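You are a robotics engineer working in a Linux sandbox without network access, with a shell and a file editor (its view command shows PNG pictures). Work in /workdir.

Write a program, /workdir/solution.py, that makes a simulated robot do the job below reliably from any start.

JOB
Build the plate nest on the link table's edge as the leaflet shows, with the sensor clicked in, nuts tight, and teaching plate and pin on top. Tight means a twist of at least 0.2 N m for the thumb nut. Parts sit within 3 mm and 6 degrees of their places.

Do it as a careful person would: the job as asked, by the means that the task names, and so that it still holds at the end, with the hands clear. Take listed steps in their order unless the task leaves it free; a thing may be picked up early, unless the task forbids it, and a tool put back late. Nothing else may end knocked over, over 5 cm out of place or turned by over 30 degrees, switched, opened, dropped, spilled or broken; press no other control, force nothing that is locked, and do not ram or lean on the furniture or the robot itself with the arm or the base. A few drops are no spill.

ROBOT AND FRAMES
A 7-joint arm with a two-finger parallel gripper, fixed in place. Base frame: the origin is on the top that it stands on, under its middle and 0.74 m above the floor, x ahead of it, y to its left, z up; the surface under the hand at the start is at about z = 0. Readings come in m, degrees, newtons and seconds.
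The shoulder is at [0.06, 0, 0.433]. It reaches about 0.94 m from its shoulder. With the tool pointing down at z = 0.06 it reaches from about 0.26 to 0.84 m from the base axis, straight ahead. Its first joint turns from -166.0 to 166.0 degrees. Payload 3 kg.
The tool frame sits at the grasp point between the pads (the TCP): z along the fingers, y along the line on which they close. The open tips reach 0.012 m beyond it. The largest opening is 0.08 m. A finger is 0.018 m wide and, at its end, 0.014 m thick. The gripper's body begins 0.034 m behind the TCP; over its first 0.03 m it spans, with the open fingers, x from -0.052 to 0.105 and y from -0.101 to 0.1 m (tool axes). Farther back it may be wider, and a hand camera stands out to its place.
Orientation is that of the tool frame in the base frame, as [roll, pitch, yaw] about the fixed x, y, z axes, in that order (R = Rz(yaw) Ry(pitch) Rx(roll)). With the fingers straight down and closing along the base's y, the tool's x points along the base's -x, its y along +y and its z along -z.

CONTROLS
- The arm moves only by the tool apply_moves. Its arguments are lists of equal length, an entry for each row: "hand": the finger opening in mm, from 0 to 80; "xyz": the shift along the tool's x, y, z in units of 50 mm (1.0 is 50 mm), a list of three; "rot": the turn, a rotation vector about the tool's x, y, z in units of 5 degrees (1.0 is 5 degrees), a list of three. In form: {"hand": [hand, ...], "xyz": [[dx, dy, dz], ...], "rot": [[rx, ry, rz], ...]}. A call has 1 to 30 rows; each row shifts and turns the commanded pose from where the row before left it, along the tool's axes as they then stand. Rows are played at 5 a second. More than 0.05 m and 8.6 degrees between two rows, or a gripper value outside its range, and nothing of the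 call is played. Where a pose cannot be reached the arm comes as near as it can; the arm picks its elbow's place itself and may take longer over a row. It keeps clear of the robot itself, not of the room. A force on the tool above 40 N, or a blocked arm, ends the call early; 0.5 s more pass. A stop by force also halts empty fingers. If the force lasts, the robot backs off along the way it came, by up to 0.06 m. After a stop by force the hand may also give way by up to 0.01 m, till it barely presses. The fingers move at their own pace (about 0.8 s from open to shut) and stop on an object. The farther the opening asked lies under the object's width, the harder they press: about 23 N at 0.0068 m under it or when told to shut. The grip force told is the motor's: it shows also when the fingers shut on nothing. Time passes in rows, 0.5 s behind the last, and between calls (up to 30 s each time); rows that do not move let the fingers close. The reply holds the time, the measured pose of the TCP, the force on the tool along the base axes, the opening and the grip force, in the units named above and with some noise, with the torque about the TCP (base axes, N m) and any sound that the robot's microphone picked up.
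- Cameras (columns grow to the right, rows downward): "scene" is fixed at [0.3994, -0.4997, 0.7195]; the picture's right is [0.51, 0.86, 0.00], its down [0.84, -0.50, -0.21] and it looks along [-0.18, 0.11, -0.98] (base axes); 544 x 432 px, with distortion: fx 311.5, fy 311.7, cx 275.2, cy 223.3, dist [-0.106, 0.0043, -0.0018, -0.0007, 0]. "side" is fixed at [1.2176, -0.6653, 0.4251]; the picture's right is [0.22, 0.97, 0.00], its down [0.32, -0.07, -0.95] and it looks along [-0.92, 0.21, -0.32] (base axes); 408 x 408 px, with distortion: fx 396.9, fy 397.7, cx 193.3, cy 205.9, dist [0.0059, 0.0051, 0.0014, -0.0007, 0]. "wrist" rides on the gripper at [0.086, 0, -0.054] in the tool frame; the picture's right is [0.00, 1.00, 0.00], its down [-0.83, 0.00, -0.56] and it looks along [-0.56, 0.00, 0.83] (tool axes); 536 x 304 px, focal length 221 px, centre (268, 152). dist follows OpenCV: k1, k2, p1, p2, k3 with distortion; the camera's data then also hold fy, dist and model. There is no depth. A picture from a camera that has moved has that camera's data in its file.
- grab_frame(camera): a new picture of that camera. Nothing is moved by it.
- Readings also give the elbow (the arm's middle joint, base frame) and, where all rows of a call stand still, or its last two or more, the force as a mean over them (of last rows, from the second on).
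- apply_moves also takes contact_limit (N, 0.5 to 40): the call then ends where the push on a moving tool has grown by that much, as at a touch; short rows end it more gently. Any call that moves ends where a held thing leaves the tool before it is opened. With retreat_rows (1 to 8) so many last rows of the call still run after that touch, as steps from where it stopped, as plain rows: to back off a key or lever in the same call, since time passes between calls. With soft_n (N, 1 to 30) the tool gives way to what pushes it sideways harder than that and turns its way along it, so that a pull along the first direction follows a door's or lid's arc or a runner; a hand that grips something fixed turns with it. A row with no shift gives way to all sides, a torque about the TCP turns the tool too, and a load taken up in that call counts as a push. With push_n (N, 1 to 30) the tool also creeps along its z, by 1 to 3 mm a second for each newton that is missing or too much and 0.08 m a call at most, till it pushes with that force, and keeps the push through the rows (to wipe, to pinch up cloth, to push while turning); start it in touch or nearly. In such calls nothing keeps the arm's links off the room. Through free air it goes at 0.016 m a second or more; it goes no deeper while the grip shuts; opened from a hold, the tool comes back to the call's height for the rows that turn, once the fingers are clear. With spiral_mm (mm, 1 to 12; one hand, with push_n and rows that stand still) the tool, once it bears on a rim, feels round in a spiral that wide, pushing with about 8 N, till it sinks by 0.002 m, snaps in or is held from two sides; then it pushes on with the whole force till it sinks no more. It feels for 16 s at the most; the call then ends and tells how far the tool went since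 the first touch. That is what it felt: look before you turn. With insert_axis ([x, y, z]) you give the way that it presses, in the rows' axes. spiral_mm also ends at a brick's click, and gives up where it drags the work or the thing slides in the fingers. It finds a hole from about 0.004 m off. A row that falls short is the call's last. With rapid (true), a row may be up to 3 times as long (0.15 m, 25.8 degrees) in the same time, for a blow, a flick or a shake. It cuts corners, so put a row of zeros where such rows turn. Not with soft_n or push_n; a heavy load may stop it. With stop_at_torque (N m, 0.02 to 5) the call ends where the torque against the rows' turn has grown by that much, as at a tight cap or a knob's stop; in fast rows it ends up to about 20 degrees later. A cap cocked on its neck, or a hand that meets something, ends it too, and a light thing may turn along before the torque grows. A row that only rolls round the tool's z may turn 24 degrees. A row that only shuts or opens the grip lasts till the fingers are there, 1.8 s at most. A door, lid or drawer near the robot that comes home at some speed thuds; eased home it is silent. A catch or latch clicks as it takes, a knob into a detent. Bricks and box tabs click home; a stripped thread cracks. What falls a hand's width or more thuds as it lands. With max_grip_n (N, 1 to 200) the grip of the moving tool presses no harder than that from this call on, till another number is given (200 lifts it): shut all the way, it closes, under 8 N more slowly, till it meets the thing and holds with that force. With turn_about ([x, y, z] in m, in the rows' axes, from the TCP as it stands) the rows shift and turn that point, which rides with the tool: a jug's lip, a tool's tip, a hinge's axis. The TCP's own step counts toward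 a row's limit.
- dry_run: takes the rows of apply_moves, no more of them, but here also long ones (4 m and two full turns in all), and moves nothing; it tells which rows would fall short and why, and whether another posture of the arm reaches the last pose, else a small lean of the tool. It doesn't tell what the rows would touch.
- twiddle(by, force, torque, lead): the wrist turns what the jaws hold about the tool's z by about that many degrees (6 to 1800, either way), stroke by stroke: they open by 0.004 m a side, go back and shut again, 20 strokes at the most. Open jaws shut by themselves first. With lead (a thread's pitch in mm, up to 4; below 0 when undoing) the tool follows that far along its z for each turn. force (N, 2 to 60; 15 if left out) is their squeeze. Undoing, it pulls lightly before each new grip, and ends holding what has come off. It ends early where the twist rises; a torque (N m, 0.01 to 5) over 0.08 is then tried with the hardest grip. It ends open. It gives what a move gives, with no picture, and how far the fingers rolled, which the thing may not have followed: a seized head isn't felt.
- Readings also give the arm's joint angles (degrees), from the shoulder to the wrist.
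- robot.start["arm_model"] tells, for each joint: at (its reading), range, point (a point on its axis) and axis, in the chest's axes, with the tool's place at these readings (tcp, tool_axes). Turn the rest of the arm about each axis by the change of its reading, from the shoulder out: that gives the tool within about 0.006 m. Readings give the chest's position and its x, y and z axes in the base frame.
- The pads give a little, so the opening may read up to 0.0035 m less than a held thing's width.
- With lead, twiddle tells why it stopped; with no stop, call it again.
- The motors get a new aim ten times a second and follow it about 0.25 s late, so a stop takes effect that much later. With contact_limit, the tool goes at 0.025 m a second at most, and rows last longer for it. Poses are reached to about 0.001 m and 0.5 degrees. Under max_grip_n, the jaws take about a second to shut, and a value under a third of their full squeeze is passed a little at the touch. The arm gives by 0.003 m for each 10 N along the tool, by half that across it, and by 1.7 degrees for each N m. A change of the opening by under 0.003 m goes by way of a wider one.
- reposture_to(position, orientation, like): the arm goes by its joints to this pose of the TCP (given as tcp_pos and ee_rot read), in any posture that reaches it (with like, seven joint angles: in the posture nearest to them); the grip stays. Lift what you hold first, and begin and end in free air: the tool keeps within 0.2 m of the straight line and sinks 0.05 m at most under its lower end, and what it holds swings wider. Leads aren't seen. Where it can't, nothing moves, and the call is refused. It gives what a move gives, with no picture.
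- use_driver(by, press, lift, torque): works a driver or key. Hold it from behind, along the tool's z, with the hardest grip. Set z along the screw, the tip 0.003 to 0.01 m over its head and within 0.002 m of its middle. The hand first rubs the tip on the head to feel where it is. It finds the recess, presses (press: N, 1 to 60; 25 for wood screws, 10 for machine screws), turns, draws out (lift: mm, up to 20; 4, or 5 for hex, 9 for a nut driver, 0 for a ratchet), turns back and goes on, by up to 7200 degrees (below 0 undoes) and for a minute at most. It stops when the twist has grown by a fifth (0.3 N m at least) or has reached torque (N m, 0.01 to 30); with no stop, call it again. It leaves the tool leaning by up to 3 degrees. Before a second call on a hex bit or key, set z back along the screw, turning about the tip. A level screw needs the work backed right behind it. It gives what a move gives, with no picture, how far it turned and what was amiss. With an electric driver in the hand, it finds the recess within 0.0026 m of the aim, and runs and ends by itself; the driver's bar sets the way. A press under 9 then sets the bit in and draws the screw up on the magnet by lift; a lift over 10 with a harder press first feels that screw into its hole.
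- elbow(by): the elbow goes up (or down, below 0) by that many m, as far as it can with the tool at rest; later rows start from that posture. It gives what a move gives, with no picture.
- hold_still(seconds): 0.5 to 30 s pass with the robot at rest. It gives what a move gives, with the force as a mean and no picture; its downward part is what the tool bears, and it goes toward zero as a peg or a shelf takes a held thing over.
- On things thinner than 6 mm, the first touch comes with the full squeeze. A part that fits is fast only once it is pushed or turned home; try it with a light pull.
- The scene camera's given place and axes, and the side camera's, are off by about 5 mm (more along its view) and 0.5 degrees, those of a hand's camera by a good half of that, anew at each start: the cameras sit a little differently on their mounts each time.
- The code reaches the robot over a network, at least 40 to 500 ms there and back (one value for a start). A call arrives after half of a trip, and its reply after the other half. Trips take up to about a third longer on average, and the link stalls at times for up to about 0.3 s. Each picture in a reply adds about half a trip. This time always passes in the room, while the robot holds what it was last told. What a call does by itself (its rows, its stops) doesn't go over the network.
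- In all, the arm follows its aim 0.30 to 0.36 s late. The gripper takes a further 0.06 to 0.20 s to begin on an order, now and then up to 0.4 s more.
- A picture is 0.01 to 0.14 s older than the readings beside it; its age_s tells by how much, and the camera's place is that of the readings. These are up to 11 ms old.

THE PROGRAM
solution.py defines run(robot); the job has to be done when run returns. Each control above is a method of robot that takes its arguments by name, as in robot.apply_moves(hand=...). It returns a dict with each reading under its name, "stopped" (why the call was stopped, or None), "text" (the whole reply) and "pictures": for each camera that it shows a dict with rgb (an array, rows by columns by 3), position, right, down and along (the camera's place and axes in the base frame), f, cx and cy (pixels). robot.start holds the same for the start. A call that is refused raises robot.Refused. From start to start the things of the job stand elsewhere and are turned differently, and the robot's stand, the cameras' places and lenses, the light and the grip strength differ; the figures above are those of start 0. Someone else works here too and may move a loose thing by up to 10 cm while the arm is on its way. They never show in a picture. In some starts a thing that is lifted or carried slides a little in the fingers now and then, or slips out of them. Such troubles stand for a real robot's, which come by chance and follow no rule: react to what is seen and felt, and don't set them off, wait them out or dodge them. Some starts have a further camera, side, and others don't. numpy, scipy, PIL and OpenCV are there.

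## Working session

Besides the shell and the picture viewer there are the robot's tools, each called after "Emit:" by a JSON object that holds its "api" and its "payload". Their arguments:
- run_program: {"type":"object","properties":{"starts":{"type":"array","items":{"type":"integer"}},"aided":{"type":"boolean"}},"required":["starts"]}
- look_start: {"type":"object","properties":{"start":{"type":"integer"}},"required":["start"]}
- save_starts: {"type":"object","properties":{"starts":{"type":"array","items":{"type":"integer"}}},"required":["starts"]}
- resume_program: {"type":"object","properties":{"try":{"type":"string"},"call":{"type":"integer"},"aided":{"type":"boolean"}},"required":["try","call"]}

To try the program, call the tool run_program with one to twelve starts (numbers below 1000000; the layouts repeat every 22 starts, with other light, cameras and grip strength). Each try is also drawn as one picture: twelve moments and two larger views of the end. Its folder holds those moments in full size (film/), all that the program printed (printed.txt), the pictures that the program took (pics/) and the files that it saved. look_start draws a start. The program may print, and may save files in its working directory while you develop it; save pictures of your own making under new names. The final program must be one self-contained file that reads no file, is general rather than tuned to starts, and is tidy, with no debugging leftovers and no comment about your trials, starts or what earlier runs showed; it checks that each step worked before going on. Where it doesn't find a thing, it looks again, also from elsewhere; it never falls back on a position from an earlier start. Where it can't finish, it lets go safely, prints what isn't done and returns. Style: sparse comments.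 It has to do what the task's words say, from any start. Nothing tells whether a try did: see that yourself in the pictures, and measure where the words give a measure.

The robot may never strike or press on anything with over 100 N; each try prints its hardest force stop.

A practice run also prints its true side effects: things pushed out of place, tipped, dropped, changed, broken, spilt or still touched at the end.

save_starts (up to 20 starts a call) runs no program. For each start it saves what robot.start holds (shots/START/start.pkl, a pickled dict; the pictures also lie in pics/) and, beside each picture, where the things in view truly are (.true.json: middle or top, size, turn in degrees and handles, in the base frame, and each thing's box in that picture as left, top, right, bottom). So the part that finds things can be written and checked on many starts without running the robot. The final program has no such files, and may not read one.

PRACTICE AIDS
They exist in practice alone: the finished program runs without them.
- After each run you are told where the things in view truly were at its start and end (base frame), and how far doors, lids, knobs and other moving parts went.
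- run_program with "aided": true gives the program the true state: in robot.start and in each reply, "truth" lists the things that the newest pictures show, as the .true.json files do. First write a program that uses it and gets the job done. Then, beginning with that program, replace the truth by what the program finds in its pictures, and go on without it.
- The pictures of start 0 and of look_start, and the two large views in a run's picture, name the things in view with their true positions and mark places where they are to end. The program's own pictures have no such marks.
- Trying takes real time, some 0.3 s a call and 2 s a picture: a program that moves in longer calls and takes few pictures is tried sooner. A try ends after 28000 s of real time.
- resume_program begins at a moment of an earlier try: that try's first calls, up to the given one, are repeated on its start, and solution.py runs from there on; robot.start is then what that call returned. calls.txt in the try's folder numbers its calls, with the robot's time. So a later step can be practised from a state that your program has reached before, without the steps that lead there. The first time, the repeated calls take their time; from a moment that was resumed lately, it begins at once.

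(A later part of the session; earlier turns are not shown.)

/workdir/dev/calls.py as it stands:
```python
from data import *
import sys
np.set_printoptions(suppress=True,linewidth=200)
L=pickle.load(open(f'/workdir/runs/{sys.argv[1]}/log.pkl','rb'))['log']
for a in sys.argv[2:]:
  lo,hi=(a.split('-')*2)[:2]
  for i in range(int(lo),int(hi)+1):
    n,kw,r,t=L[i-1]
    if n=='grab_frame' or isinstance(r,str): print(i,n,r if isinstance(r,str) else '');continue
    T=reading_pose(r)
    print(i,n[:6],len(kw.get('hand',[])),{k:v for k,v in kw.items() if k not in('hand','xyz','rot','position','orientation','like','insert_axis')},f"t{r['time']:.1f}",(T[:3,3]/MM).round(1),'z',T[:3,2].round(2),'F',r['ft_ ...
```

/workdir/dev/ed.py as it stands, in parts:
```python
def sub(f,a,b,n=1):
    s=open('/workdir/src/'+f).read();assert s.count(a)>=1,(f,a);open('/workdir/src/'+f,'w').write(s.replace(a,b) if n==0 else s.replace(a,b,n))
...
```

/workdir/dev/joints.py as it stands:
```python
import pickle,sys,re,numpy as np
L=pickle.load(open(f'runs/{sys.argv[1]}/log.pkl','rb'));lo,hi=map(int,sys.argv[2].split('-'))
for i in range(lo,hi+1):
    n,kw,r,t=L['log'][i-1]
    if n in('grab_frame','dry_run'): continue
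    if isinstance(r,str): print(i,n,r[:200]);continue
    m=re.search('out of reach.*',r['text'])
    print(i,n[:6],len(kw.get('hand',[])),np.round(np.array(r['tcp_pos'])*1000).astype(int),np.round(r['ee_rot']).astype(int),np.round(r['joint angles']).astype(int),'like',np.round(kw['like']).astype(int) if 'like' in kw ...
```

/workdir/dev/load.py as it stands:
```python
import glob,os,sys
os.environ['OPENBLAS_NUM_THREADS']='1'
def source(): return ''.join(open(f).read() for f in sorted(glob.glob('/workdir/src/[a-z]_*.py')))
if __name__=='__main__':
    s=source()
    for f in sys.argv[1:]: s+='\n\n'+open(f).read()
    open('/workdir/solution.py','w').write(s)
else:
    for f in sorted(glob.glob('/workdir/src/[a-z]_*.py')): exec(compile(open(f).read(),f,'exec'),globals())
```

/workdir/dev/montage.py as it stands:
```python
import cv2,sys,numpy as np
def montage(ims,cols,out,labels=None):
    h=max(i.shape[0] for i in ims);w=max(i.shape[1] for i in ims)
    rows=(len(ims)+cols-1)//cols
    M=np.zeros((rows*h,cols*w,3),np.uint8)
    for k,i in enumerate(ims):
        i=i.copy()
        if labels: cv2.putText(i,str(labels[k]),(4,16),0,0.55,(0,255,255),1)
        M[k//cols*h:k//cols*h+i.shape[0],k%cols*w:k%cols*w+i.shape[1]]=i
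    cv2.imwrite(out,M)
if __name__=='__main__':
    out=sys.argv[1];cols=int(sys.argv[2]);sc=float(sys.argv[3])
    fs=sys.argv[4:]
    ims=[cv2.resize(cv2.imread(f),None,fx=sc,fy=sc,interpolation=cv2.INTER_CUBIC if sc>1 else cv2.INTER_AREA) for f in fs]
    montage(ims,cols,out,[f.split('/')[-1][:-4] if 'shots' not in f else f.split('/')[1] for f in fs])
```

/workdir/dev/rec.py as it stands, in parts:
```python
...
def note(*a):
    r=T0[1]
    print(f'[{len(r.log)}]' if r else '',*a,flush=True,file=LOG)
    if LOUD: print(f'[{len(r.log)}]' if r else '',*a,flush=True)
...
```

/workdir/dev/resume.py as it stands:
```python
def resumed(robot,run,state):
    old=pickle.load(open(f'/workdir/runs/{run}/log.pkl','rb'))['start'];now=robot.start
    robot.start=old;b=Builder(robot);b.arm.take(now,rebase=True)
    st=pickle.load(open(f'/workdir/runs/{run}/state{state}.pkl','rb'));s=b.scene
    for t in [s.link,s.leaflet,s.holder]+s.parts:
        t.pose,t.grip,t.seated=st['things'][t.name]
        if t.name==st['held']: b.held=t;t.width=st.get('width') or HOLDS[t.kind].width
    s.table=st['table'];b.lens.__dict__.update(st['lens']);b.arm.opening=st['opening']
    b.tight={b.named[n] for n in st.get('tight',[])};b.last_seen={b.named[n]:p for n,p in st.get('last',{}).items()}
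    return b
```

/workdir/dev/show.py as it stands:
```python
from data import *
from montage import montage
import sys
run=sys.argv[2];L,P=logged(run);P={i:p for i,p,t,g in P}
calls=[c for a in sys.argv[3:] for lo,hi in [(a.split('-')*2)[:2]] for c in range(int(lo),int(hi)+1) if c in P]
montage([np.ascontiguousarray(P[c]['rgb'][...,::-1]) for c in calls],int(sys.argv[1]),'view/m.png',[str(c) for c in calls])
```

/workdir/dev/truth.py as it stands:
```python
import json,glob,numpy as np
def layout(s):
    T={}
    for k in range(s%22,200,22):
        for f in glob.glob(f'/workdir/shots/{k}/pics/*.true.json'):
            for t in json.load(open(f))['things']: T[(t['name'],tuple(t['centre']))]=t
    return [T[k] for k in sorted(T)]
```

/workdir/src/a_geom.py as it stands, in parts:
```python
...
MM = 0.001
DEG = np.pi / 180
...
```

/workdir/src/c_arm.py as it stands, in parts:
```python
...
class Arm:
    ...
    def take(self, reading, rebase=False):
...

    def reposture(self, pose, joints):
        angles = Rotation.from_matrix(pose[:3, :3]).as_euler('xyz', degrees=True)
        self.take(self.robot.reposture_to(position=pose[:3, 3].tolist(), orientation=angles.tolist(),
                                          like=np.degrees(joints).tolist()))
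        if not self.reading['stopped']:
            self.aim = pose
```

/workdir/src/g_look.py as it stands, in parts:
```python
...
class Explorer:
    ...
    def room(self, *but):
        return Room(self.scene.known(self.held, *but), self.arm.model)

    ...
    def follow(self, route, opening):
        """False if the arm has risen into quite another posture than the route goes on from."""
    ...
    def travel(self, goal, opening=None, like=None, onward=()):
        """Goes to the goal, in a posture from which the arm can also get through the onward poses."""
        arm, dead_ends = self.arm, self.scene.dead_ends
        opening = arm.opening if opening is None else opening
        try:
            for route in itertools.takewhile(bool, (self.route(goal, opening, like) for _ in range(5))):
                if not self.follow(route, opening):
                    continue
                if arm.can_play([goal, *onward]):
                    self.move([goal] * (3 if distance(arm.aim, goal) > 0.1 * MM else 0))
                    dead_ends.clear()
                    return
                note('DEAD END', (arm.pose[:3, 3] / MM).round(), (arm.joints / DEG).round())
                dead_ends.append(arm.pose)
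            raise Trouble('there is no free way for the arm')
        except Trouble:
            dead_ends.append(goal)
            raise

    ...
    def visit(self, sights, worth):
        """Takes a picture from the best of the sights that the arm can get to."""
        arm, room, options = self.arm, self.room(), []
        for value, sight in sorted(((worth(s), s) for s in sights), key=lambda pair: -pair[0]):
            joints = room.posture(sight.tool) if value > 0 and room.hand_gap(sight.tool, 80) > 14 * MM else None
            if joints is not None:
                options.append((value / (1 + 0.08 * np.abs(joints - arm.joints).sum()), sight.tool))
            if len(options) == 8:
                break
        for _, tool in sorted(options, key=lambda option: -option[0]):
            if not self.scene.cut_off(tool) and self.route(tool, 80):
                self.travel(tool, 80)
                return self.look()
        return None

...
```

```bash
cd /workdir && python3 dev/calls.py 024_start107 535-538; python3 dev/calls.py 024_start110 182-185; python3 dev/calls.py 031_start132 50-53; python3 dev/show.py 2 042_start187 96-102; cat dev/data.py | head -40
```

```text
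50 repost 0 {} t183.4 [ 365.6 -418.5   77.8] z [ 0.    0.34 -0.94] F [-0.2, 0.2, 0.7] T [-0.02, -0.03, -0.01] gap 40.1  
51 grab_frame 
52 apply_ 3 {'contact_limit': 6} t187.5 [ 365.2 -395.7   14.9] z [ 0.    0.34 -0.94] F [-0.2, 0.3, -0.4] T [0.0, 0.03, 0.04] gap 40.1  stopped in row 3: the force on the tool passed its limit at 
53 grab_frame 
import pickle,glob,numpy as np
from truth import layout
from load import *
KIND={'corner guide':'guide','height spacer':'spacer','nest deck':'deck','plate sensor':'sensor','teaching pin':'pin','teaching plate':'plate','thumb nut':'nut','parts holder':'holder','leaflet':'leaflet'}
def true_poses(s):
    out=[]
    for t in layout(s):
        if t['name'] not in KIND: print(t);continue
        out.append((KIND[t['name']],shift(t['centre'][0],t['centre'][1],0)@turn(z=t['yaw']*DEG),t))
    return out
def surveys():
    return {int(f.split('start')[1].split('/')[0]):pickle.load(open(f,'rb')) for f in sorted(glob.glob('/workdir/runs/008_start*/log.pkl'))}
def logged(run):
    """[(index, picture, pose, gap)] of a try"""
    L=pickle.load(open(f'/workdir/runs/{run}/log.pkl','rb'));last=L['start'];out=[]
    for i,(n,kw,r,t) in enumerate(L['log']):
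        if isinstance(r,str): continue
        if n=='grab_frame': out.append((i+1,r['pictures'][kw['camera']],reading_pose(last),last['finger_gap']/MM))
        elif 'tcp_pos' in r: last=r
    return L,out
def mount_of(run):
    import re
    m=re.search(r'mount \[(.*?)\] \[(.*?)\]',''.join(open(f).read() for f in glob.glob(f'/workdir/runs/{run}/*.txt')))
    return np.r_[np.array(m[1].split(),float)*MM,np.array(m[2].split(),float)*DEG]
import re
np.set_printoptions(suppress=True,linewidth=200)
_LOG={}
def view_of(run,call):
    """a View of a logged picture, with the run's calibration"""
    if run not in _LOG:
        L,P=logged(run);lens=Lens()
        m=re.search(r'mount \[(.*?)\] \[(.*?)\]',open(f'/workdir/runs/{run}/notes.txt').read())
        if m: lens.mount=np.r_[np.array(m[1].split(),float)*MM,np.array(m[2].split(),float)*DEG]
        for i,p,t,g in P[:6]: View(p,lens,t,g)
        _LOG[run]=({i:(p,t,g) for i,p,t,g in P},lens)
    P,lens=_LOG[run];p,t,g=P[call]
    return View(p,lens,t,g)
def state_of(run,call):
    n=max(k for k in [int(f.split('state')[1][:-4]) for f in glob.glob(f'/workdir/runs/{run}/state*.pkl')] if k<=call)
    st=pickle.load(open(f'/workdir/runs/{run}/state{n}.pkl','rb'));s=Scene()Traceback (most recent call last):
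  File "/workdir/dev/calls.py", line 4, in <module>
    L=pickle.load(open(f'/workdir/runs/{sys.argv[1]}/log.pkl','rb'))['log']
                  ~~~~^^^^^^^^^^^^^^^^^^^^^^^^^^^^^^^^^^^^^^^^^^^^^
FileNotFoundError: [Errno 2] No such file or directory: '/workdir/runs/024_start107/log.pkl'
Traceback (most recent call last):
  File "/workdir/dev/calls.py", line 4, in <module>
    L=pickle.load(open(f'/workdir/runs/{sys.argv[1]}/log.pkl','rb'))['log']
                  ~~~~^^^^^^^^^^^^^^^^^^^^^^^^^^^^^^^^^^^^^^^^^^^^^
FileNotFoundError: [Errno 2] No such file or directory: '/workdir/runs/024_start110/log.pkl'
```

View /workdir/view/m.png

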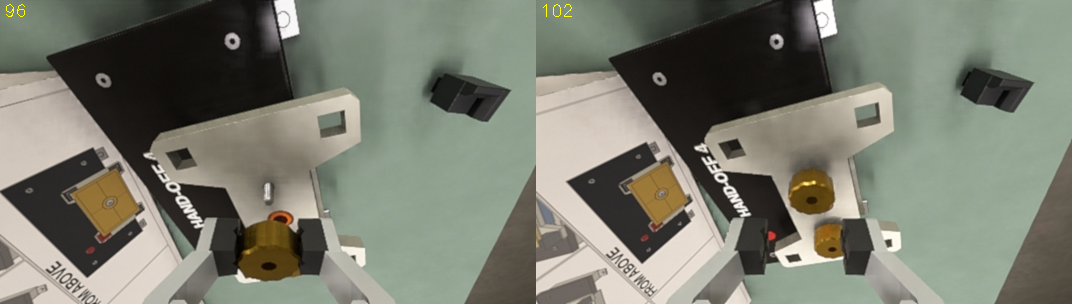

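```bash
cd /workdir && python3 - <<'E'
exec(open('/workdir/dev/ed.py').read())
sub('c_arm.py','''    def reposture(self, pose, joints):''','''    def lift_elbow(self):
        """Brings the elbow up if it has swung aside."""
        if abs(np.sin(self.joints[1]) * np.sin(self.joints[2])) > 0.45:
            with contextlib.suppress(self.robot.Refused):
                self.take(self.robot.elbow(by=0.25))
            note('ELBOW', (self.joints / DEG).round(), ((self.pose - self.aim)[:3, 3] / MM).round(1))

    def reposture(self, pose, joints):''')
sub('g_look.py','''            for route in itertools.takewhile(bool, (self.route(goal, opening, like) for _ in range(5))):
                if not self.follow(route, opening):''','''            for _ in range(5):
                arm.lift_elbow()
                route = self.route(goal, opening, like)
                if not route:
                    break
                if not self.follow(route, opening):''')
sub('g_look.py','''        arm, room, options = self.arm, self.room(), []
''','''        arm, room, options = self.arm, self.room(), []
        arm.lift_elbow()
''')
E
head -20 src/a_geom.py; cat dev/ed.py
```

```text
"""Builds the hand-off plate nest: finds the parts by fitting their shapes to pictures, then fits them in order."""
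import collections
import copy
import functools
import itertools
import re

import cv2
import numpy as np
from scipy.spatial.transform import Rotation

MM = 0.001
DEG = np.pi / 180
UP = np.array([0.0, 0.0, 1.0])


# ---------------------------------------------------------------- frames

def unit(v):
    v = np.asarray(v, float)
def sub(f,a,b,n=1):
    s=open('/workdir/src/'+f).read();assert s.count(a)>=1,(f,a);open('/workdir/src/'+f,'w').write(s.replace(a,b) if n==0 else s.replace(a,b,n))
def between(f,a,b,new):
    s=open('/workdir/src/'+f).read();i=s.index(a);j=s.index(b,i+1) if b else len(s);open('/workdir/src/'+f,'w').write(s[:i]+new+s[j:])
```

```bash
cd /workdir && python3 - <<'E'
exec(open('/workdir/dev/ed.py').read())
sub('a_geom.py','import copy\n','import contextlib\nimport copy\n')
E
python3 dev/load.py dev/resume.py dev/x_187.py dev/rec.py
```

```text
(no output)
```

Emit:
{"api": "resume_program", "payload": {"try": "040_start187", "call": 172}}

```text
start 187: the program ran to its end; ended at 465 s after 27 calls; force stops 0; side effects: none; picture: runs/043_start187/film.png
truly, at the start (base frame, m): height spacer middle [0.508, -0.684, 0.009], turned 88.0 degrees; nest deck middle [0.357, -0.667, 0.005], turned -133.0 degrees; corner guide middle [0.491, -0.371, 0.022], turned -21.0 degrees; corner guide middle [0.522, -0.18, 0.022], turned -14.0 degrees; corner guide middle [0.405, -0.361, 0.022], turned -84.0 degrees; corner guide middle [0.319, -0.228, 0.022], turned -117.0 degrees; teaching plate middle [0.387, 0.104, 0.015], turned -176.0 degrees; teaching pin middle [0.225, -0.031, 0.025], turned 169.0 degrees; plate sensor middle [0.258, -0.072, 0.018], turned 172.0 degrees; thumb nut middle [0.163, -0.202, 0.009], turned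 -100.0 degrees; thumb nut middle [0.548, -0.489, 0.009], turned -148.0 degrees; leaflet middle [0.096, -0.475, 0.133], turned 79.0 degrees
truly, at the end (base frame, m): height spacer middle [0.35, -0.4, 0.061], turned 90.0 degrees; nest deck middle [0.35, -0.401, 0.075], turned 90.0 degrees; corner guide middle [0.491, -0.371, 0.022], turned -21.0 degrees; corner guide middle [0.522, -0.18, 0.022], turned -14.0 degrees; corner guide middle [0.5, -0.281, 0.022], turned 0.0 degrees; corner guide middle [0.319, -0.228, 0.022], turned -117.0 degrees; teaching plate middle [0.387, 0.104, 0.015], turned -176.0 degrees; teaching pin middle [0.225, -0.031, 0.025], turned 169.0 degrees; plate sensor middle [0.35, -0.4, 0.063], turned -149.0 degrees; thumb nut middle [0.35, -0.37, 0.095], turned 6.0 degrees; thumb nut middle [0.35, -0.43, 0.088], turned -111.0 degrees; leaflet middle [0.096, -0.475, 0.133], turned 79.0 degrees; parts holder middle [0.43, -0.1, 0.01], turned 90.0 degrees
[]
cpu 2 real 43 calls 27
```

```bash
cd /workdir && cat runs/043_start187/notes.txt | cut -c1-160; python3 dev/joints.py 043_start187 9-24; python3 -c "
import pickle
L=pickle.load(open('/workdir/runs/043_start187/log.pkl','rb'))['log']
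for n,kw,r,t in L:
    if n=='elbow': print(r['text'])
"; cp -r src bak/src_043
```

```text
[0] PLAN second nut 4.0 ((0, 3, 0), 0.0)
[6] hover second nut e0.55 c0.97 px202 at [ 162.9 -202.     0. ] up1.00 1 [-1.6 -0.5  0. ]
[8] at second nut e0.46 c0.99 px515 at [ 162.7 -202.2   -0.5] up1.00 [-0.1 -0.2 -0.5] arm [ 1.4 -0.3  1.9]
[9] gap 26.1 43.7
[15] ELBOW [ 108.   23. -140.  173.   31.   29.   43.] [0. 0. 0.]
[21] grip  e0.51 [-0.0, -0.0, -0.2, 0.1, 0.1, -0.0] e0.07 [-0.4, 0.0, 1.3, -0.1, -0.1, 0.0] e0.52 [0.3, -0.0, -0.3, 0.1, 0.8, 0.0]
[21] base link table e0.62 c0.92 px997 at [ 3.501e+02 -3.999e+02 -2.000e-01] up1.00 [ 0.2  0.2 -0.2]
[23] STOP apply_moves stopped in row 4: it sank and bears again, or is held from two sides; the commanded pose is now the measured one
[23] press [ 0.2 -0.2  0.1] []
[26] seat second nut e0.51 c0.97 px208 at [ 349.6 -369.8   85.6] up1.00 [-0.2  0.2 -0.2] 0.2 proud e0.51 [-0.5  0.2  0. ]
9 apply_ 2 [ 164 -198   12] [180   0  75] [-11  47 -24 153 133  24 -58] like   
10 apply_ 5 [ 164 -199   66] [180   0  75] [-12  34 -25 159 126  17 -55] like   
14 apply_ 5 [ 287 -196  240] [180   0  75] [  78   56 -101  168   72   59   17] like   
15 elbow 0 [ 287 -197  240] [180   0  75] [ 108   23 -140  173   31   29   43] like   row 1
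16 repost 0 [ 281 -260  238] [-172    7   96] [  75   24 -110  166   28   26   22] like [  76   23 -112  166   25   26   24]  
17 repost 0 [ 274 -301  208] [-163    2  117] [ 44  24 -84 160  19  23   5] like [ 44  24 -84 160  19  23   5]  
18 repost 0 [ 276 -324  162] [-165   -8  138] [ 11  24 -55 154  12  20 -13] like [ 12  24 -56 154  12  20 -14]  
19 repost 0 [ 298 -339  123] [-174  -10  160] [-20  24 -28 148   6  17 -33] like [-20  24 -28 148   6  17 -33]  
20 repost 0 [ 345 -370  125] [-180    0  180] [-52  25   0 141   0  14 -52] like [-52  25   0 141   0  14 -52]  
22 apply_ 4 [ 345 -370  107] [-180    0  180] [-52  28   0 140   0  11 -52] like   
23 apply_ 4 [ 346 -370   99] [-180    0 -180] [-53  29   0 140   0  10 -53] like  stopped in row 4: it sank and bears again, or is held from t 
24 apply_ 1 [ 346 -370   98] [-180    0 -180] [-53  30   0 140   0  10 -53] like   
time: 437.8
tcp_pos: [0.2866, -0.1967, 0.24]
ee_rot: [180.0, 0.0, 75.0]
ft_force: [0.3, -0.3, -1.4]
wrist_torque: [-0.03, 0.0, 0.02]
finger_gap: 0.0261
finger_force: 44.7
joint angles: [108.4, 23.0, -139.8, 172.6, 31.3, 29.0, 43.3]
elbow: [0.0923, 0.0792, 0.7481]
out of reach, approached as far as the arm can: row 1
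chest position: [0.0001, -0.0001, 0.4328]
chest axes: [[1.0, 0.0, 0.0], [0.0, 1.0, 0.0], [0.0, 0.0, 1.0]]
```

```bash
cd /workdir && python3 dev/final.py write; wc -l solution.py; grep -n "note(\|checkpoint\|pickle\|open(" solution.py | head; cp solution.py bak/solution_044.py
```

```text
unused __repr__
2391 lines; 0 over 120; longest 120
2390 solution.py
```

Emit:
{"api": "run_program", "payload": {"starts": [180,181,182,184,185,186,188,189,190,191,192,209]}}

```text
start 180: the program ran to its end; ended at 764 s after 357 calls; force stops 0; side effects: none; picture: runs/044_start180/film.png
truly, at the start (base frame, m): height spacer middle [0.316, -0.474, 0.009], turned 48.0 degrees; nest deck middle [0.235, -0.754, 0.005], turned 31.0 degrees; corner guide middle [0.092, -0.537, 0.022], turned -71.0 degrees; corner guide middle [0.226, -0.133, 0.022], turned 99.0 degrees; corner guide middle [0.444, -0.532, 0.022], turned -100.0 degrees; corner guide middle [0.31, -0.377, 0.022], turned -173.0 degrees; teaching plate middle [0.16, -0.287, 0.015], turned -115.0 degrees; teaching pin middle [0.135, -0.531, 0.025], turned -1.0 degrees; plate sensor middle [0.436, -0.168, 0.018], turned -89.0 degrees; thumb nut middle [0.429, -0.335, 0.009], turned 89.0 degrees; thumb nut middle [0.408, -0.457, 0.009], turned -26.0 degrees; parts holder middle [0.33, -0.2, 0.01], turned 90.0 degrees
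truly, at the end (base frame, m): height spacer middle [0.25, -0.5, 0.061], turned 90.0 degrees; nest deck middle [0.25, -0.499, 0.075], turned -90.0 degrees; corner guide middle [0.21, -0.438, 0.089], turned 90.0 degrees; corner guide middle [0.209, -0.561, 0.089], turned 180.0 degrees; corner guide middle [0.29, -0.561, 0.09], turned -90.0 degrees; corner guide middle [0.291, -0.438, 0.089], turned 0.0 degrees; teaching plate middle [0.249, -0.499, 0.116], turned -90.0 degrees; teaching pin middle [0.249, -0.499, 0.136], turned -29.0 degrees; plate sensor middle [0.25, -0.5, 0.063], turned -104.0 degrees; thumb nut middle [0.25, -0.53, 0.088], turned 111.0 degrees; thumb nut middle [0.25, -0.47, 0.088], turned -8.0 degrees; leaflet middle [-0.049, -0.487, 0.133], turned 87.0 degrees; parts holder middle [0.33, -0.2, 0.01], turned 90.0 degrees
Trying again: the spacer could not be got at.
Trying again: the first nut has left the fingers.
Trying again: the held thing left the tool.
The plate nest is built.

start 181: the program ran to its end; ended at 625 s after 313 calls; force stops 0; side effects: none; picture: runs/044_start181/film.png
truly, at the start (base frame, m): height spacer middle [0.679, -0.086, 0.009], turned 58.0 degrees; nest deck middle [0.808, -0.267, 0.005], turned -64.0 degrees; corner guide middle [0.57, 0.083, 0.022], turned 120.0 degrees; corner guide middle [0.537, 0.044, 0.022], turned 121.0 degrees; corner guide middle [0.383, 0.356, 0.022], turned 157.0 degrees; corner guide middle [0.583, 0.195, 0.022], turned 116.0 degrees; teaching plate middle [0.296, -0.002, 0.015], turned 133.0 degrees; teaching pin middle [0.44, 0.05, 0.025], turned 156.0 degrees; plate sensor middle [0.438, -0.044, 0.018], turned -172.0 degrees; thumb nut middle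 [0.623, -0.026, 0.009], turned -144.0 degrees; thumb nut middle [0.492, 0.259, 0.009], turned 58.0 degrees; parts holder middle [0.445, 0.163, 0.01], turned 135.0 degrees
truly, at the end (base frame, m): height spacer middle [0.601, -0.106, 0.061], turned -45.0 degrees; nest deck middle [0.601, -0.106, 0.075], turned 135.0 degrees; corner guide middle [0.529, -0.091, 0.089], turned 135.0 degrees; corner guide middle [0.615, -0.178, 0.089], turned -135.0 degrees; corner guide middle [0.673, -0.122, 0.09], turned -45.0 degrees; corner guide middle [0.586, -0.034, 0.089], turned 45.0 degrees; teaching plate middle [0.6, -0.106, 0.116], turned 135.0 degrees; teaching pin middle [0.6, -0.106, 0.136], turned 138.0 degrees; plate sensor middle [0.601, -0.106, 0.063], turned -156.0 degrees; thumb nut middle [0.622, -0.127, 0.088], turned -93.0 degrees; thumb nut middle [0.58, -0.085, 0.088], turned -34.0 degrees; leaflet middle [0.34, -0.311, 0.133], turned 130.0 degrees; parts holder middle [0.445, 0.163, 0.01], turned 135.0 degrees
The plate nest is built.

start 182: the program ran to its end; ended at 830 s after 328 calls; force stops 1, the hardest at 40 N; side effects: none; picture: runs/044_start182/film.png
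truly, at the start (base frame, m): height spacer middle [0.729, 0.489, 0.009], turned -101.0 degrees; nest deck middle [0.76, 0.339, 0.005], turned -173.0 degrees; corner guide middle [0.018, 0.375, 0.022], turned 170.0 degrees; corner guide middle [0.457, 0.208, 0.022], turned 123.0 degrees; corner guide middle [0.398, 0.524, 0.022], turned 115.0 degrees; corner guide middle [0.33, 0.355, 0.022], turned -40.0 degrees; teaching plate middle [0.507, 0.474, 0.015], turned -163.0 degrees; teaching pin middle [0.223, 0.561, 0.025], turned 29.0 degrees; plate sensor middle [0.288, 0.368, 0.018], turned 76.0 degrees; thumb nut middle [0.632, 0.481, 0.009], turned 73.0 degrees; thumb nut middle [0.264, 0.287, 0.009], turned -47.0 degrees; leaflet middle [0.541, 0.041, 0.133], turned -172.0 degrees
truly, at the end (base frame, m): height spacer middle [0.501, 0.35, 0.061], turned 0.0 degrees; nest deck middle [0.5, 0.35, 0.075], turned 179.0 degrees; corner guide middle [0.439, 0.391, 0.089], turned 89.0 degrees; corner guide middle [0.561, 0.308, 0.09], turned -91.0 degrees; corner guide middle [0.438, 0.31, 0.089], turned 179.0 degrees; corner guide middle [0.562, 0.389, 0.09], turned -1.0 degrees; teaching plate middle [0.499, 0.349, 0.116], turned 179.0 degrees; teaching pin middle [0.499, 0.349, 0.136], turned 29.0 degrees; plate sensor middle [0.5, 0.35, 0.063], turned -29.0 degrees; thumb nut middle [0.47, 0.35, 0.088], turned 41.0 degrees; thumb nut middle [0.53, 0.35, 0.088], turned -158.0 degrees; leaflet middle [0.541, 0.041, 0.133], turned -172.0 degrees; parts holder middle [0.193, 0.505, 0.01], turned 180.0 degrees
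Trying again: the first nut was missed.
The plate nest is built.

start 184: the program ran to its end; ended at 784 s after 325 calls; force stops 0; side effects: none; picture: runs/044_start184/film.png
truly, at the start (base frame, m): height spacer middle [0.77, -0.073, 0.009], turned 64.0 degrees; nest deck middle [0.693, -0.442, 0.005], turned 75.0 degrees; corner guide middle [0.58, 0.154, 0.022], turned -85.0 degrees; corner guide middle [0.496, 0.252, 0.022], turned -74.0 degrees; corner guide middle [0.605, 0.081, 0.022], turned -6.0 degrees; corner guide middle [0.655, 0.133, 0.022], turned 5.0 degrees; teaching plate middle [0.339, 0.021, 0.015], turned 176.0 degrees; teaching pin middle [0.408, 0.345, 0.025], turned 167.0 degrees; plate sensor middle [0.613, -0.01, 0.018], turned 48.0 degrees; thumb nut middle [0.67, -0.043, 0.009], turned -11.0 degrees; thumb nut middle [0.516, 0.085, 0.009], turned 78.0 degrees; parts holder middle [0.41, 0.198, 0.01], turned 135.0 degrees
truly, at the end (base frame, m): height spacer middle [0.565, -0.071, 0.061], turned -45.0 degrees; nest deck middle [0.566, -0.071, 0.075], turned 135.0 degrees; corner guide middle [0.551, 0.001, 0.089], turned 45.0 degrees; corner guide middle [0.581, -0.143, 0.089], turned -135.0 degrees; corner guide middle [0.494, -0.056, 0.089], turned 135.0 degrees; corner guide middle [0.638, -0.086, 0.089], turned -44.0 degrees; teaching plate middle [0.566, -0.071, 0.116], turned 136.0 degrees; teaching pin middle [0.565, -0.071, 0.136], turned -163.0 degrees; plate sensor middle [0.566, -0.071, 0.063], turned -58.0 degrees; thumb nut middle [0.544, -0.05, 0.088], turned -32.0 degrees; thumb nut middle [0.587, -0.092, 0.088], turned -43.0 degrees; leaflet middle [0.358, -0.309, 0.133],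 turned 145.0 degrees; parts holder middle [0.41, 0.198, 0.01], turned 135.0 degrees
Trying again: the held thing left the tool.
The plate nest is built.

start 185: the program ran to its end; ended at 650 s after 330 calls; force stops 0; side effects: none; picture: runs/044_start185/film.png
truly, at the start (base frame, m): height spacer middle [0.823, -0.323, 0.009], turned -107.0 degrees; nest deck middle [0.727, -0.137, 0.005], turned 141.0 degrees; corner guide middle [0.741, -0.012, 0.022], turned -76.0 degrees; corner guide middle [0.597, 0.108, 0.022], turned 129.0 degrees; corner guide middle [0.692, 0.053, 0.022], turned 90.0 degrees; corner guide middle [0.639, 0.071, 0.022], turned 54.0 degrees; teaching plate middle [0.354, -0.073, 0.015], turned -9.0 degrees; teaching pin middle [0.653, -0.011, 0.025], turned 98.0 degrees; plate sensor middle [0.31, 0.059, 0.018], turned 79.0 degrees; thumb nut middle [0.549, 0.21, 0.009], turned -58.0 degrees; thumb nut middle [0.445, 0.313, 0.009], turned -130.0 degrees; parts holder middle [0.445, 0.163, 0.01], turned 135.0 degrees
truly, at the end (base frame, m): height spacer middle [0.601, -0.106, 0.061], turned 135.0 degrees; nest deck middle [0.601, -0.106, 0.075], turned -45.0 degrees; corner guide middle [0.673, -0.121, 0.089], turned -45.0 degrees; corner guide middle [0.615, -0.178, 0.089], turned -135.0 degrees; corner guide middle [0.586, -0.034, 0.089], turned 45.0 degrees; corner guide middle [0.528, -0.091, 0.089], turned 135.0 degrees; teaching plate middle [0.6, -0.106, 0.116], turned -45.0 degrees; teaching pin middle [0.6, -0.106, 0.136], turned 99.0 degrees; plate sensor middle [0.601, -0.106, 0.063], turned -26.0 degrees; thumb nut middle [0.58, -0.085, 0.088], turned -59.0 degrees; thumb nut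 middle [0.622, -0.127, 0.088], turned -171.0 degrees; parts holder middle [0.445, 0.163, 0.01], turned 135.0 degrees; leaflet middle [0.471, -0.417, 0.133], turned 128.0 degrees
The plate nest is built.

start 186: the program ran to its end; ended at 695 s after 342 calls; force stops 0; side effects: none; picture: runs/044_start186/film.png
truly, at the start (base frame, m): height spacer middle [0.451, 0.044, 0.009], turned 8.0 degrees; nest deck middle [0.268, 0.019, 0.005], turned -143.0 degrees; corner guide middle [0.582, 0.267, 0.022], turned -172.0 degrees; corner guide middle [0.565, 0.357, 0.022], turned 0.0 degrees; corner guide middle [0.677, 0.22, 0.022], turned -146.0 degrees; corner guide middle [0.602, 0.102, 0.022], turned 142.0 degrees; teaching plate middle [0.541, 0.486, 0.015], turned 130.0 degrees; teaching pin middle [0.568, 0.162, 0.025], turned -42.0 degrees; plate sensor middle [0.642, 0.501, 0.018], turned 27.0 degrees; thumb nut middle [0.522, 0.227, 0.009], turned -131.0 degrees; thumb nut middle [0.818, 0.318, 0.009], turned 23.0 degrees
truly, at the end (base frame, m): height spacer middle [0.46, 0.248, 0.061], turned 45.0 degrees; nest deck middle [0.46, 0.247, 0.075], turned -135.0 degrees; corner guide middle [0.475, 0.32, 0.089], turned 45.0 degrees; corner guide middle [0.388, 0.232, 0.089], turned 135.0 degrees; corner guide middle [0.445, 0.175, 0.089], turned -135.0 degrees; corner guide middle [0.532, 0.262, 0.089], turned -45.0 degrees; teaching plate middle [0.459, 0.246, 0.116], turned 45.0 degrees; teaching pin middle [0.459, 0.246, 0.136], turned -86.0 degrees; plate sensor middle [0.46, 0.247, 0.063], turned 85.0 degrees; thumb nut middle [0.438, 0.226, 0.088], turned 117.0 degrees; thumb nut middle [0.481, 0.269, 0.088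], turned 2.0 degrees; leaflet middle [0.326, 0.546, 0.133], turned 41.0 degrees; parts holder middle [0.728, 0.403, 0.01], turned 45.0 degrees
The plate nest is built.

start 188: the program ran to its end; ended at 709 s after 337 calls; force stops 0; side effects: none; picture: runs/044_start188/film.png
truly, at the start (base frame, m): height spacer middle [0.705, -0.063, 0.009], turned -151.0 degrees; nest deck middle [0.743, -0.276, 0.005], turned -70.0 degrees; corner guide middle [0.457, 0.041, 0.022], turned -72.0 degrees; corner guide middle [0.216, 0.145, 0.022], turned 99.0 degrees; corner guide middle [0.658, -0.007, 0.022], turned -143.0 degrees; corner guide middle [0.615, -0.041, 0.022], turned 161.0 degrees; teaching plate middle [0.315, 0.086, 0.015], turned 135.0 degrees; teaching pin middle [0.569, 0.107, 0.025], turned -120.0 degrees; plate sensor middle [0.422, 0.063, 0.018], turned -143.0 degrees; thumb nut middle [0.255, 0.188, 0.009], turned -89.0 degrees; thumb nut middle [0.631, 0.124, 0.009], turned 81.0 degrees; leaflet middle [0.359, -0.34, 0.133], turned 139.0 degrees
truly, at the end (base frame, m): height spacer middle [0.566, -0.07, 0.061], turned 135.0 degrees; nest deck middle [0.566, -0.07, 0.075], turned 135.0 degrees; corner guide middle [0.638, -0.085, 0.089], turned -45.0 degrees; corner guide middle [0.581, -0.142, 0.089], turned -135.0 degrees; corner guide middle [0.551, 0.002, 0.089], turned 45.0 degrees; corner guide middle [0.493, -0.055, 0.089], turned 135.0 degrees; teaching plate middle [0.567, -0.07, 0.116], turned 135.0 degrees; teaching pin middle [0.567, -0.07, 0.136], turned -135.0 degrees; plate sensor middle [0.566, -0.071, 0.063], turned 98.0 degrees; thumb nut middle [0.587, -0.092, 0.088], turned 42.0 degrees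; thumb nut middle [0.544, -0.05, 0.088], turned 93.0 degrees; leaflet middle [0.359, -0.34, 0.133], turned 139.0 degrees; parts holder middle [0.41, 0.198, 0.01], turned 135.0 degrees
Trying again: the force on the tool changed by as much as was asked.
The plate nest is built.

start 189: the program ran to its end; ended at 683 s after 308 calls; force stops 0; side effects: none; picture: runs/044_start189/film.png
truly, at the start (base frame, m): height spacer middle [0.446, -0.501, 0.009], turned 44.0 degrees; nest deck middle [0.29, -0.559, 0.005], turned 65.0 degrees; corner guide middle [0.443, 0.085, 0.022], turned -7.0 degrees; corner guide middle [0.419, -0.186, 0.022], turned -121.0 degrees; corner guide middle [0.468, -0.057, 0.022], turned 112.0 degrees; corner guide middle [0.335, -0.191, 0.022], turned 79.0 degrees; teaching plate middle [0.222, -0.1, 0.015], turned -36.0 degrees; teaching pin middle [0.372, -0.315, 0.025], turned -110.0 degrees; plate sensor middle [0.383, 0.128, 0.018], turned 136.0 degrees; thumb nut middle [0.395, -0.271, 0.009], turned -12.0 degrees; thumb nut middle [0.452, -0.419, 0.009], turned -36.0 degrees; parts holder middle [0.38, -0.05, 0.01], turned 90.0 degrees
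truly, at the end (base frame, m): height spacer middle [0.3, -0.35, 0.061], turned -90.0 degrees; nest deck middle [0.3, -0.349, 0.075], turned -90.0 degrees; corner guide middle [0.34, -0.288, 0.089], turned 0.0 degrees; corner guide middle [0.259, -0.411, 0.089], turned -180.0 degrees; corner guide middle [0.34, -0.411, 0.09], turned -90.0 degrees; corner guide middle [0.259, -0.288, 0.089], turned 90.0 degrees; teaching plate middle [0.299, -0.349, 0.116], turned 90.0 degrees; teaching pin middle [0.299, -0.349, 0.136], turned -49.0 degrees; plate sensor middle [0.3, -0.35, 0.063], turned 75.0 degrees; thumb nut middle [0.3, -0.38, 0.088], turned 10.0 degrees; thumb nut middle [0.3, -0.32, 0.088], turned -32.0 degrees; leaflet middle [0.095, -0.473, 0.133], turned 89.0 degrees; parts holder middle [0.38, -0.05, 0.01], turned 90.0 degrees
The plate nest is built.

start 190: the program ran to its end; ended at 843 s after 417 calls; force stops 0; side effects: none; picture: runs/044_start190/film.png
truly, at the start (base frame, m): height spacer middle [0.741, 0.346, 0.009], turned 175.0 degrees; nest deck middle [0.851, 0.18, 0.005], turned -86.0 degrees; corner guide middle [0.465, 0.452, 0.022], turned -163.0 degrees; corner guide middle [0.266, 0.265, 0.022], turned 102.0 degrees; corner guide middle [0.393, 0.422, 0.022], turned -28.0 degrees; corner guide middle [0.415, 0.238, 0.011], turned -70.0 degrees; teaching plate middle [0.295, 0.168, 0.015], turned -178.0 degrees; teaching pin middle [0.406, 0.172, 0.025], turned -50.0 degrees; plate sensor middle [0.121, 0.443, 0.018], turned 141.0 degrees; thumb nut middle [0.172, 0.476, 0.009], turned 54.0 degrees; thumb nut middle [0.493, 0.344, 0.009], turned -164.0 degrees; leaflet middle [0.554, -0.007, 0.133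], turned -178.0 degrees; parts holder middle [0.25, 0.38, 0.01], turned 180.0 degrees
truly, at the end (base frame, m): height spacer middle [0.55, 0.3, 0.061], turned 179.0 degrees; nest deck middle [0.55, 0.3, 0.075], turned 179.0 degrees; corner guide middle [0.487, 0.26, 0.089], turned 179.0 degrees; corner guide middle [0.61, 0.259, 0.089], turned -91.0 degrees; corner guide middle [0.489, 0.341, 0.089], turned 89.0 degrees; corner guide middle [0.612, 0.34, 0.089], turned -1.0 degrees; teaching plate middle [0.549, 0.299, 0.116], turned 179.0 degrees; teaching pin middle [0.549, 0.299, 0.136], turned 26.0 degrees; plate sensor middle [0.55, 0.3, 0.063], turned -9.0 degrees; thumb nut middle [0.52, 0.3, 0.088], turned 37.0 degrees; thumb nut middle [0.58, 0.3, 0.088], turned 132.0 degrees; leaflet middle [0.554, -0.007, 0.133], turned -178.0 degrees; parts holder middle [0.25, 0.38, 0.01], turned 180.0 degrees
The plate nest is built.

start 191: the program ran to its end; ended at 709 s after 342 calls; force stops 0; side effects: none; picture: runs/044_start191/film.png
truly, at the start (base frame, m): height spacer middle [0.723, -0.038, 0.009], turned 34.0 degrees; nest deck middle [0.748, -0.268, 0.005], turned -67.0 degrees; corner guide middle [0.587, -0.049, 0.022], turned -136.0 degrees; corner guide middle [0.483, 0.016, 0.022], turned 162.0 degrees; corner guide middle [0.643, -0.137, 0.022], turned 174.0 degrees; corner guide middle [0.283, 0.116, 0.022], turned 76.0 degrees; teaching plate middle [0.397, -0.049, 0.015], turned -126.0 degrees; teaching pin middle [0.41, -0.24, 0.025], turned 4.0 degrees; plate sensor middle [0.504, 0.212, 0.018], turned 162.0 degrees; thumb nut middle [0.357, -0.159, 0.009], turned 33.0 degrees; thumb nut middle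 [0.311, 0.279, 0.009], turned 22.0 degrees; parts holder middle [0.41, 0.127, 0.01], turned 135.0 degrees
truly, at the end (base frame, m): height spacer middle [0.566, -0.141, 0.061], turned -45.0 degrees; nest deck middle [0.566, -0.142, 0.075], turned 135.0 degrees; corner guide middle [0.551, -0.069, 0.089], turned 45.0 degrees; corner guide middle [0.581, -0.214, 0.089], turned -135.0 degrees; corner guide middle [0.494, -0.127, 0.089], turned 135.0 degrees; corner guide middle [0.638, -0.157, 0.09], turned -45.0 degrees; teaching plate middle [0.565, -0.142, 0.116], turned -45.0 degrees; teaching pin middle [0.565, -0.142, 0.136], turned 154.0 degrees; plate sensor middle [0.566, -0.141, 0.063], turned 147.0 degrees; thumb nut middle [0.587, -0.163, 0.088], turned 159.0 degrees; thumb nut middle [0.544, -0.12, 0.088], turned -151.0 degrees; leaflet middle [0.384, -0.422, 0.133], turned 136.0 degrees; parts holder middle [0.41, 0.127, 0.01], turned 135.0 degrees
The plate nest is built.

start 192: the program ran to its end; ended at 657 s after 322 calls; force stops 0; side effects: none; picture: runs/044_start192/film.png
truly, at the start (base frame, m): height spacer middle [0.432, -0.505, 0.009], turned 73.0 degrees; nest deck middle [0.298, -0.711, 0.005], turned 0.0 degrees; corner guide middle [0.424, -0.38, 0.022], turned -178.0 degrees; corner guide middle [0.467, -0.183, 0.022], turned -139.0 degrees; corner guide middle [0.505, -0.125, 0.022], turned -138.0 degrees; corner guide middle [0.492, -0.286, 0.022], turned 139.0 degrees; teaching plate middle [0.254, -0.135, 0.015], turned 93.0 degrees; teaching pin middle [0.38, -0.294, 0.025], turned -116.0 degrees; plate sensor middle [0.244, -0.231, 0.018], turned -155.0 degrees; thumb nut middle [0.35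, -0.488, 0.009], turned -10.0 degrees; thumb nut middle [0.49, -0.009, 0.009], turned -75.0 degrees; parts holder middle [0.38, -0.15, 0.01], turned 90.0 degrees
truly, at the end (base frame, m): height spacer middle [0.3, -0.45, 0.061], turned -90.0 degrees; nest deck middle [0.3, -0.45, 0.075], turned -91.0 degrees; corner guide middle [0.261, -0.388, 0.089], turned 89.0 degrees; corner guide middle [0.259, -0.511, 0.089], turned 179.0 degrees; corner guide middle [0.34, -0.512, 0.09], turned -91.0 degrees; corner guide middle [0.342, -0.389, 0.089], turned -1.0 degrees; teaching plate middle [0.299, -0.45, 0.116], turned 89.0 degrees; teaching pin middle [0.299, -0.449, 0.136], turned -160.0 degrees; plate sensor middle [0.3, -0.45, 0.063], turned 175.0 degrees; thumb nut middle [0.3, -0.48, 0.088], turned 12.0 degrees; thumb nut middle [0.3, -0.42, 0.088], turned -122.0 degrees; leaflet middle [0.061, -0.444, 0.133], turned 86.0 degrees; parts holder middle [0.38, -0.15, 0.01], turned 90.0 degrees
The plate nest is built.

start 209: the program ran to its end; ended at 694 s after 334 calls; force stops 0; side effects: none; picture: runs/044_start209/film.png
truly, at the start (base frame, m): height spacer middle [0.508, -0.684, 0.009], turned 88.0 degrees; nest deck middle [0.357, -0.667, 0.005], turned -133.0 degrees; corner guide middle [0.491, -0.371, 0.022], turned -21.0 degrees; corner guide middle [0.522, -0.18, 0.022], turned -14.0 degrees; corner guide middle [0.405, -0.361, 0.022], turned -84.0 degrees; corner guide middle [0.319, -0.228, 0.022], turned -117.0 degrees; teaching plate middle [0.387, 0.104, 0.015], turned -176.0 degrees; teaching pin middle [0.225, -0.031, 0.025], turned 169.0 degrees; plate sensor middle [0.258, -0.072, 0.018], turned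 172.0 degrees; thumb nut middle [0.163, -0.202, 0.009], turned -100.0 degrees; thumb nut middle [0.548, -0.489, 0.009], turned -148.0 degrees; parts holder middle [0.43, -0.1, 0.01], turned 90.0 degrees
truly, at the end (base frame, m): height spacer middle [0.35, -0.4, 0.061], turned 90.0 degrees; nest deck middle [0.35, -0.4, 0.075], turned 90.0 degrees; corner guide middle [0.31, -0.339, 0.089], turned 90.0 degrees; corner guide middle [0.31, -0.462, 0.089], turned 180.0 degrees; corner guide middle [0.391, -0.339, 0.089], turned 0.0 degrees; corner guide middle [0.39, -0.462, 0.089], turned -90.0 degrees; teaching plate middle [0.35, -0.4, 0.116], turned 90.0 degrees; teaching pin middle [0.349, -0.4, 0.136], turned -28.0 degrees; plate sensor middle [0.35, -0.4, 0.063], turned -143.0 degrees; thumb nut middle [0.35, -0.43, 0.088], turned -34.0 degrees; thumb nut middle [0.35, -0.37, 0.088], turned -103.0 degrees; leaflet middle [0.096, -0.475, 0.133], turned 79.0 degrees; parts holder middle [0.43, -0.1, 0.01], turned 90.0 degrees
The plate nest is built.
```

```bash
cd /workdir && cat > dev/lastpics.py <<'E'
import sys,glob
from PIL import Image,ImageDraw
runs=sorted(glob.glob(f'/workdir/runs/{sys.argv[1]}_start*'))
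W,H=536,304;cols=3
im=Image.new('RGB',(W*cols,H*((len(runs)+cols-1)//cols)))
for i,r in enumerate(runs):
    f=sorted(glob.glob(r+'/pics/*_wrist.png'),key=lambda f:int(f.split('/')[-1].split('_')[0]))[-1]
    p=Image.open(f).convert('RGB').resize((W,H));ImageDraw.Draw(p).text((4,4),r.split('start')[1],fill='yellow')
    im.paste(p,(W*(i%cols),H*(i//cols)))
im.save('/workdir/view/last.png')
E
python3 dev/lastpics.py 044; ls runs/044_start182; grep -n -i "limit at\|stop" runs/044_start182/calls.txt | grep -v "sank\|torque" | head -10 | cut -c1-220; head -3 runs/044_start182/calls.txt | cut -c1-200
```

```text
calls.txt
film
film.png
pics
printed.txt
solution.py
1 1.8 s apply_moves
2 4.7 s reposture_to
3 5.2 s grab_frame
```

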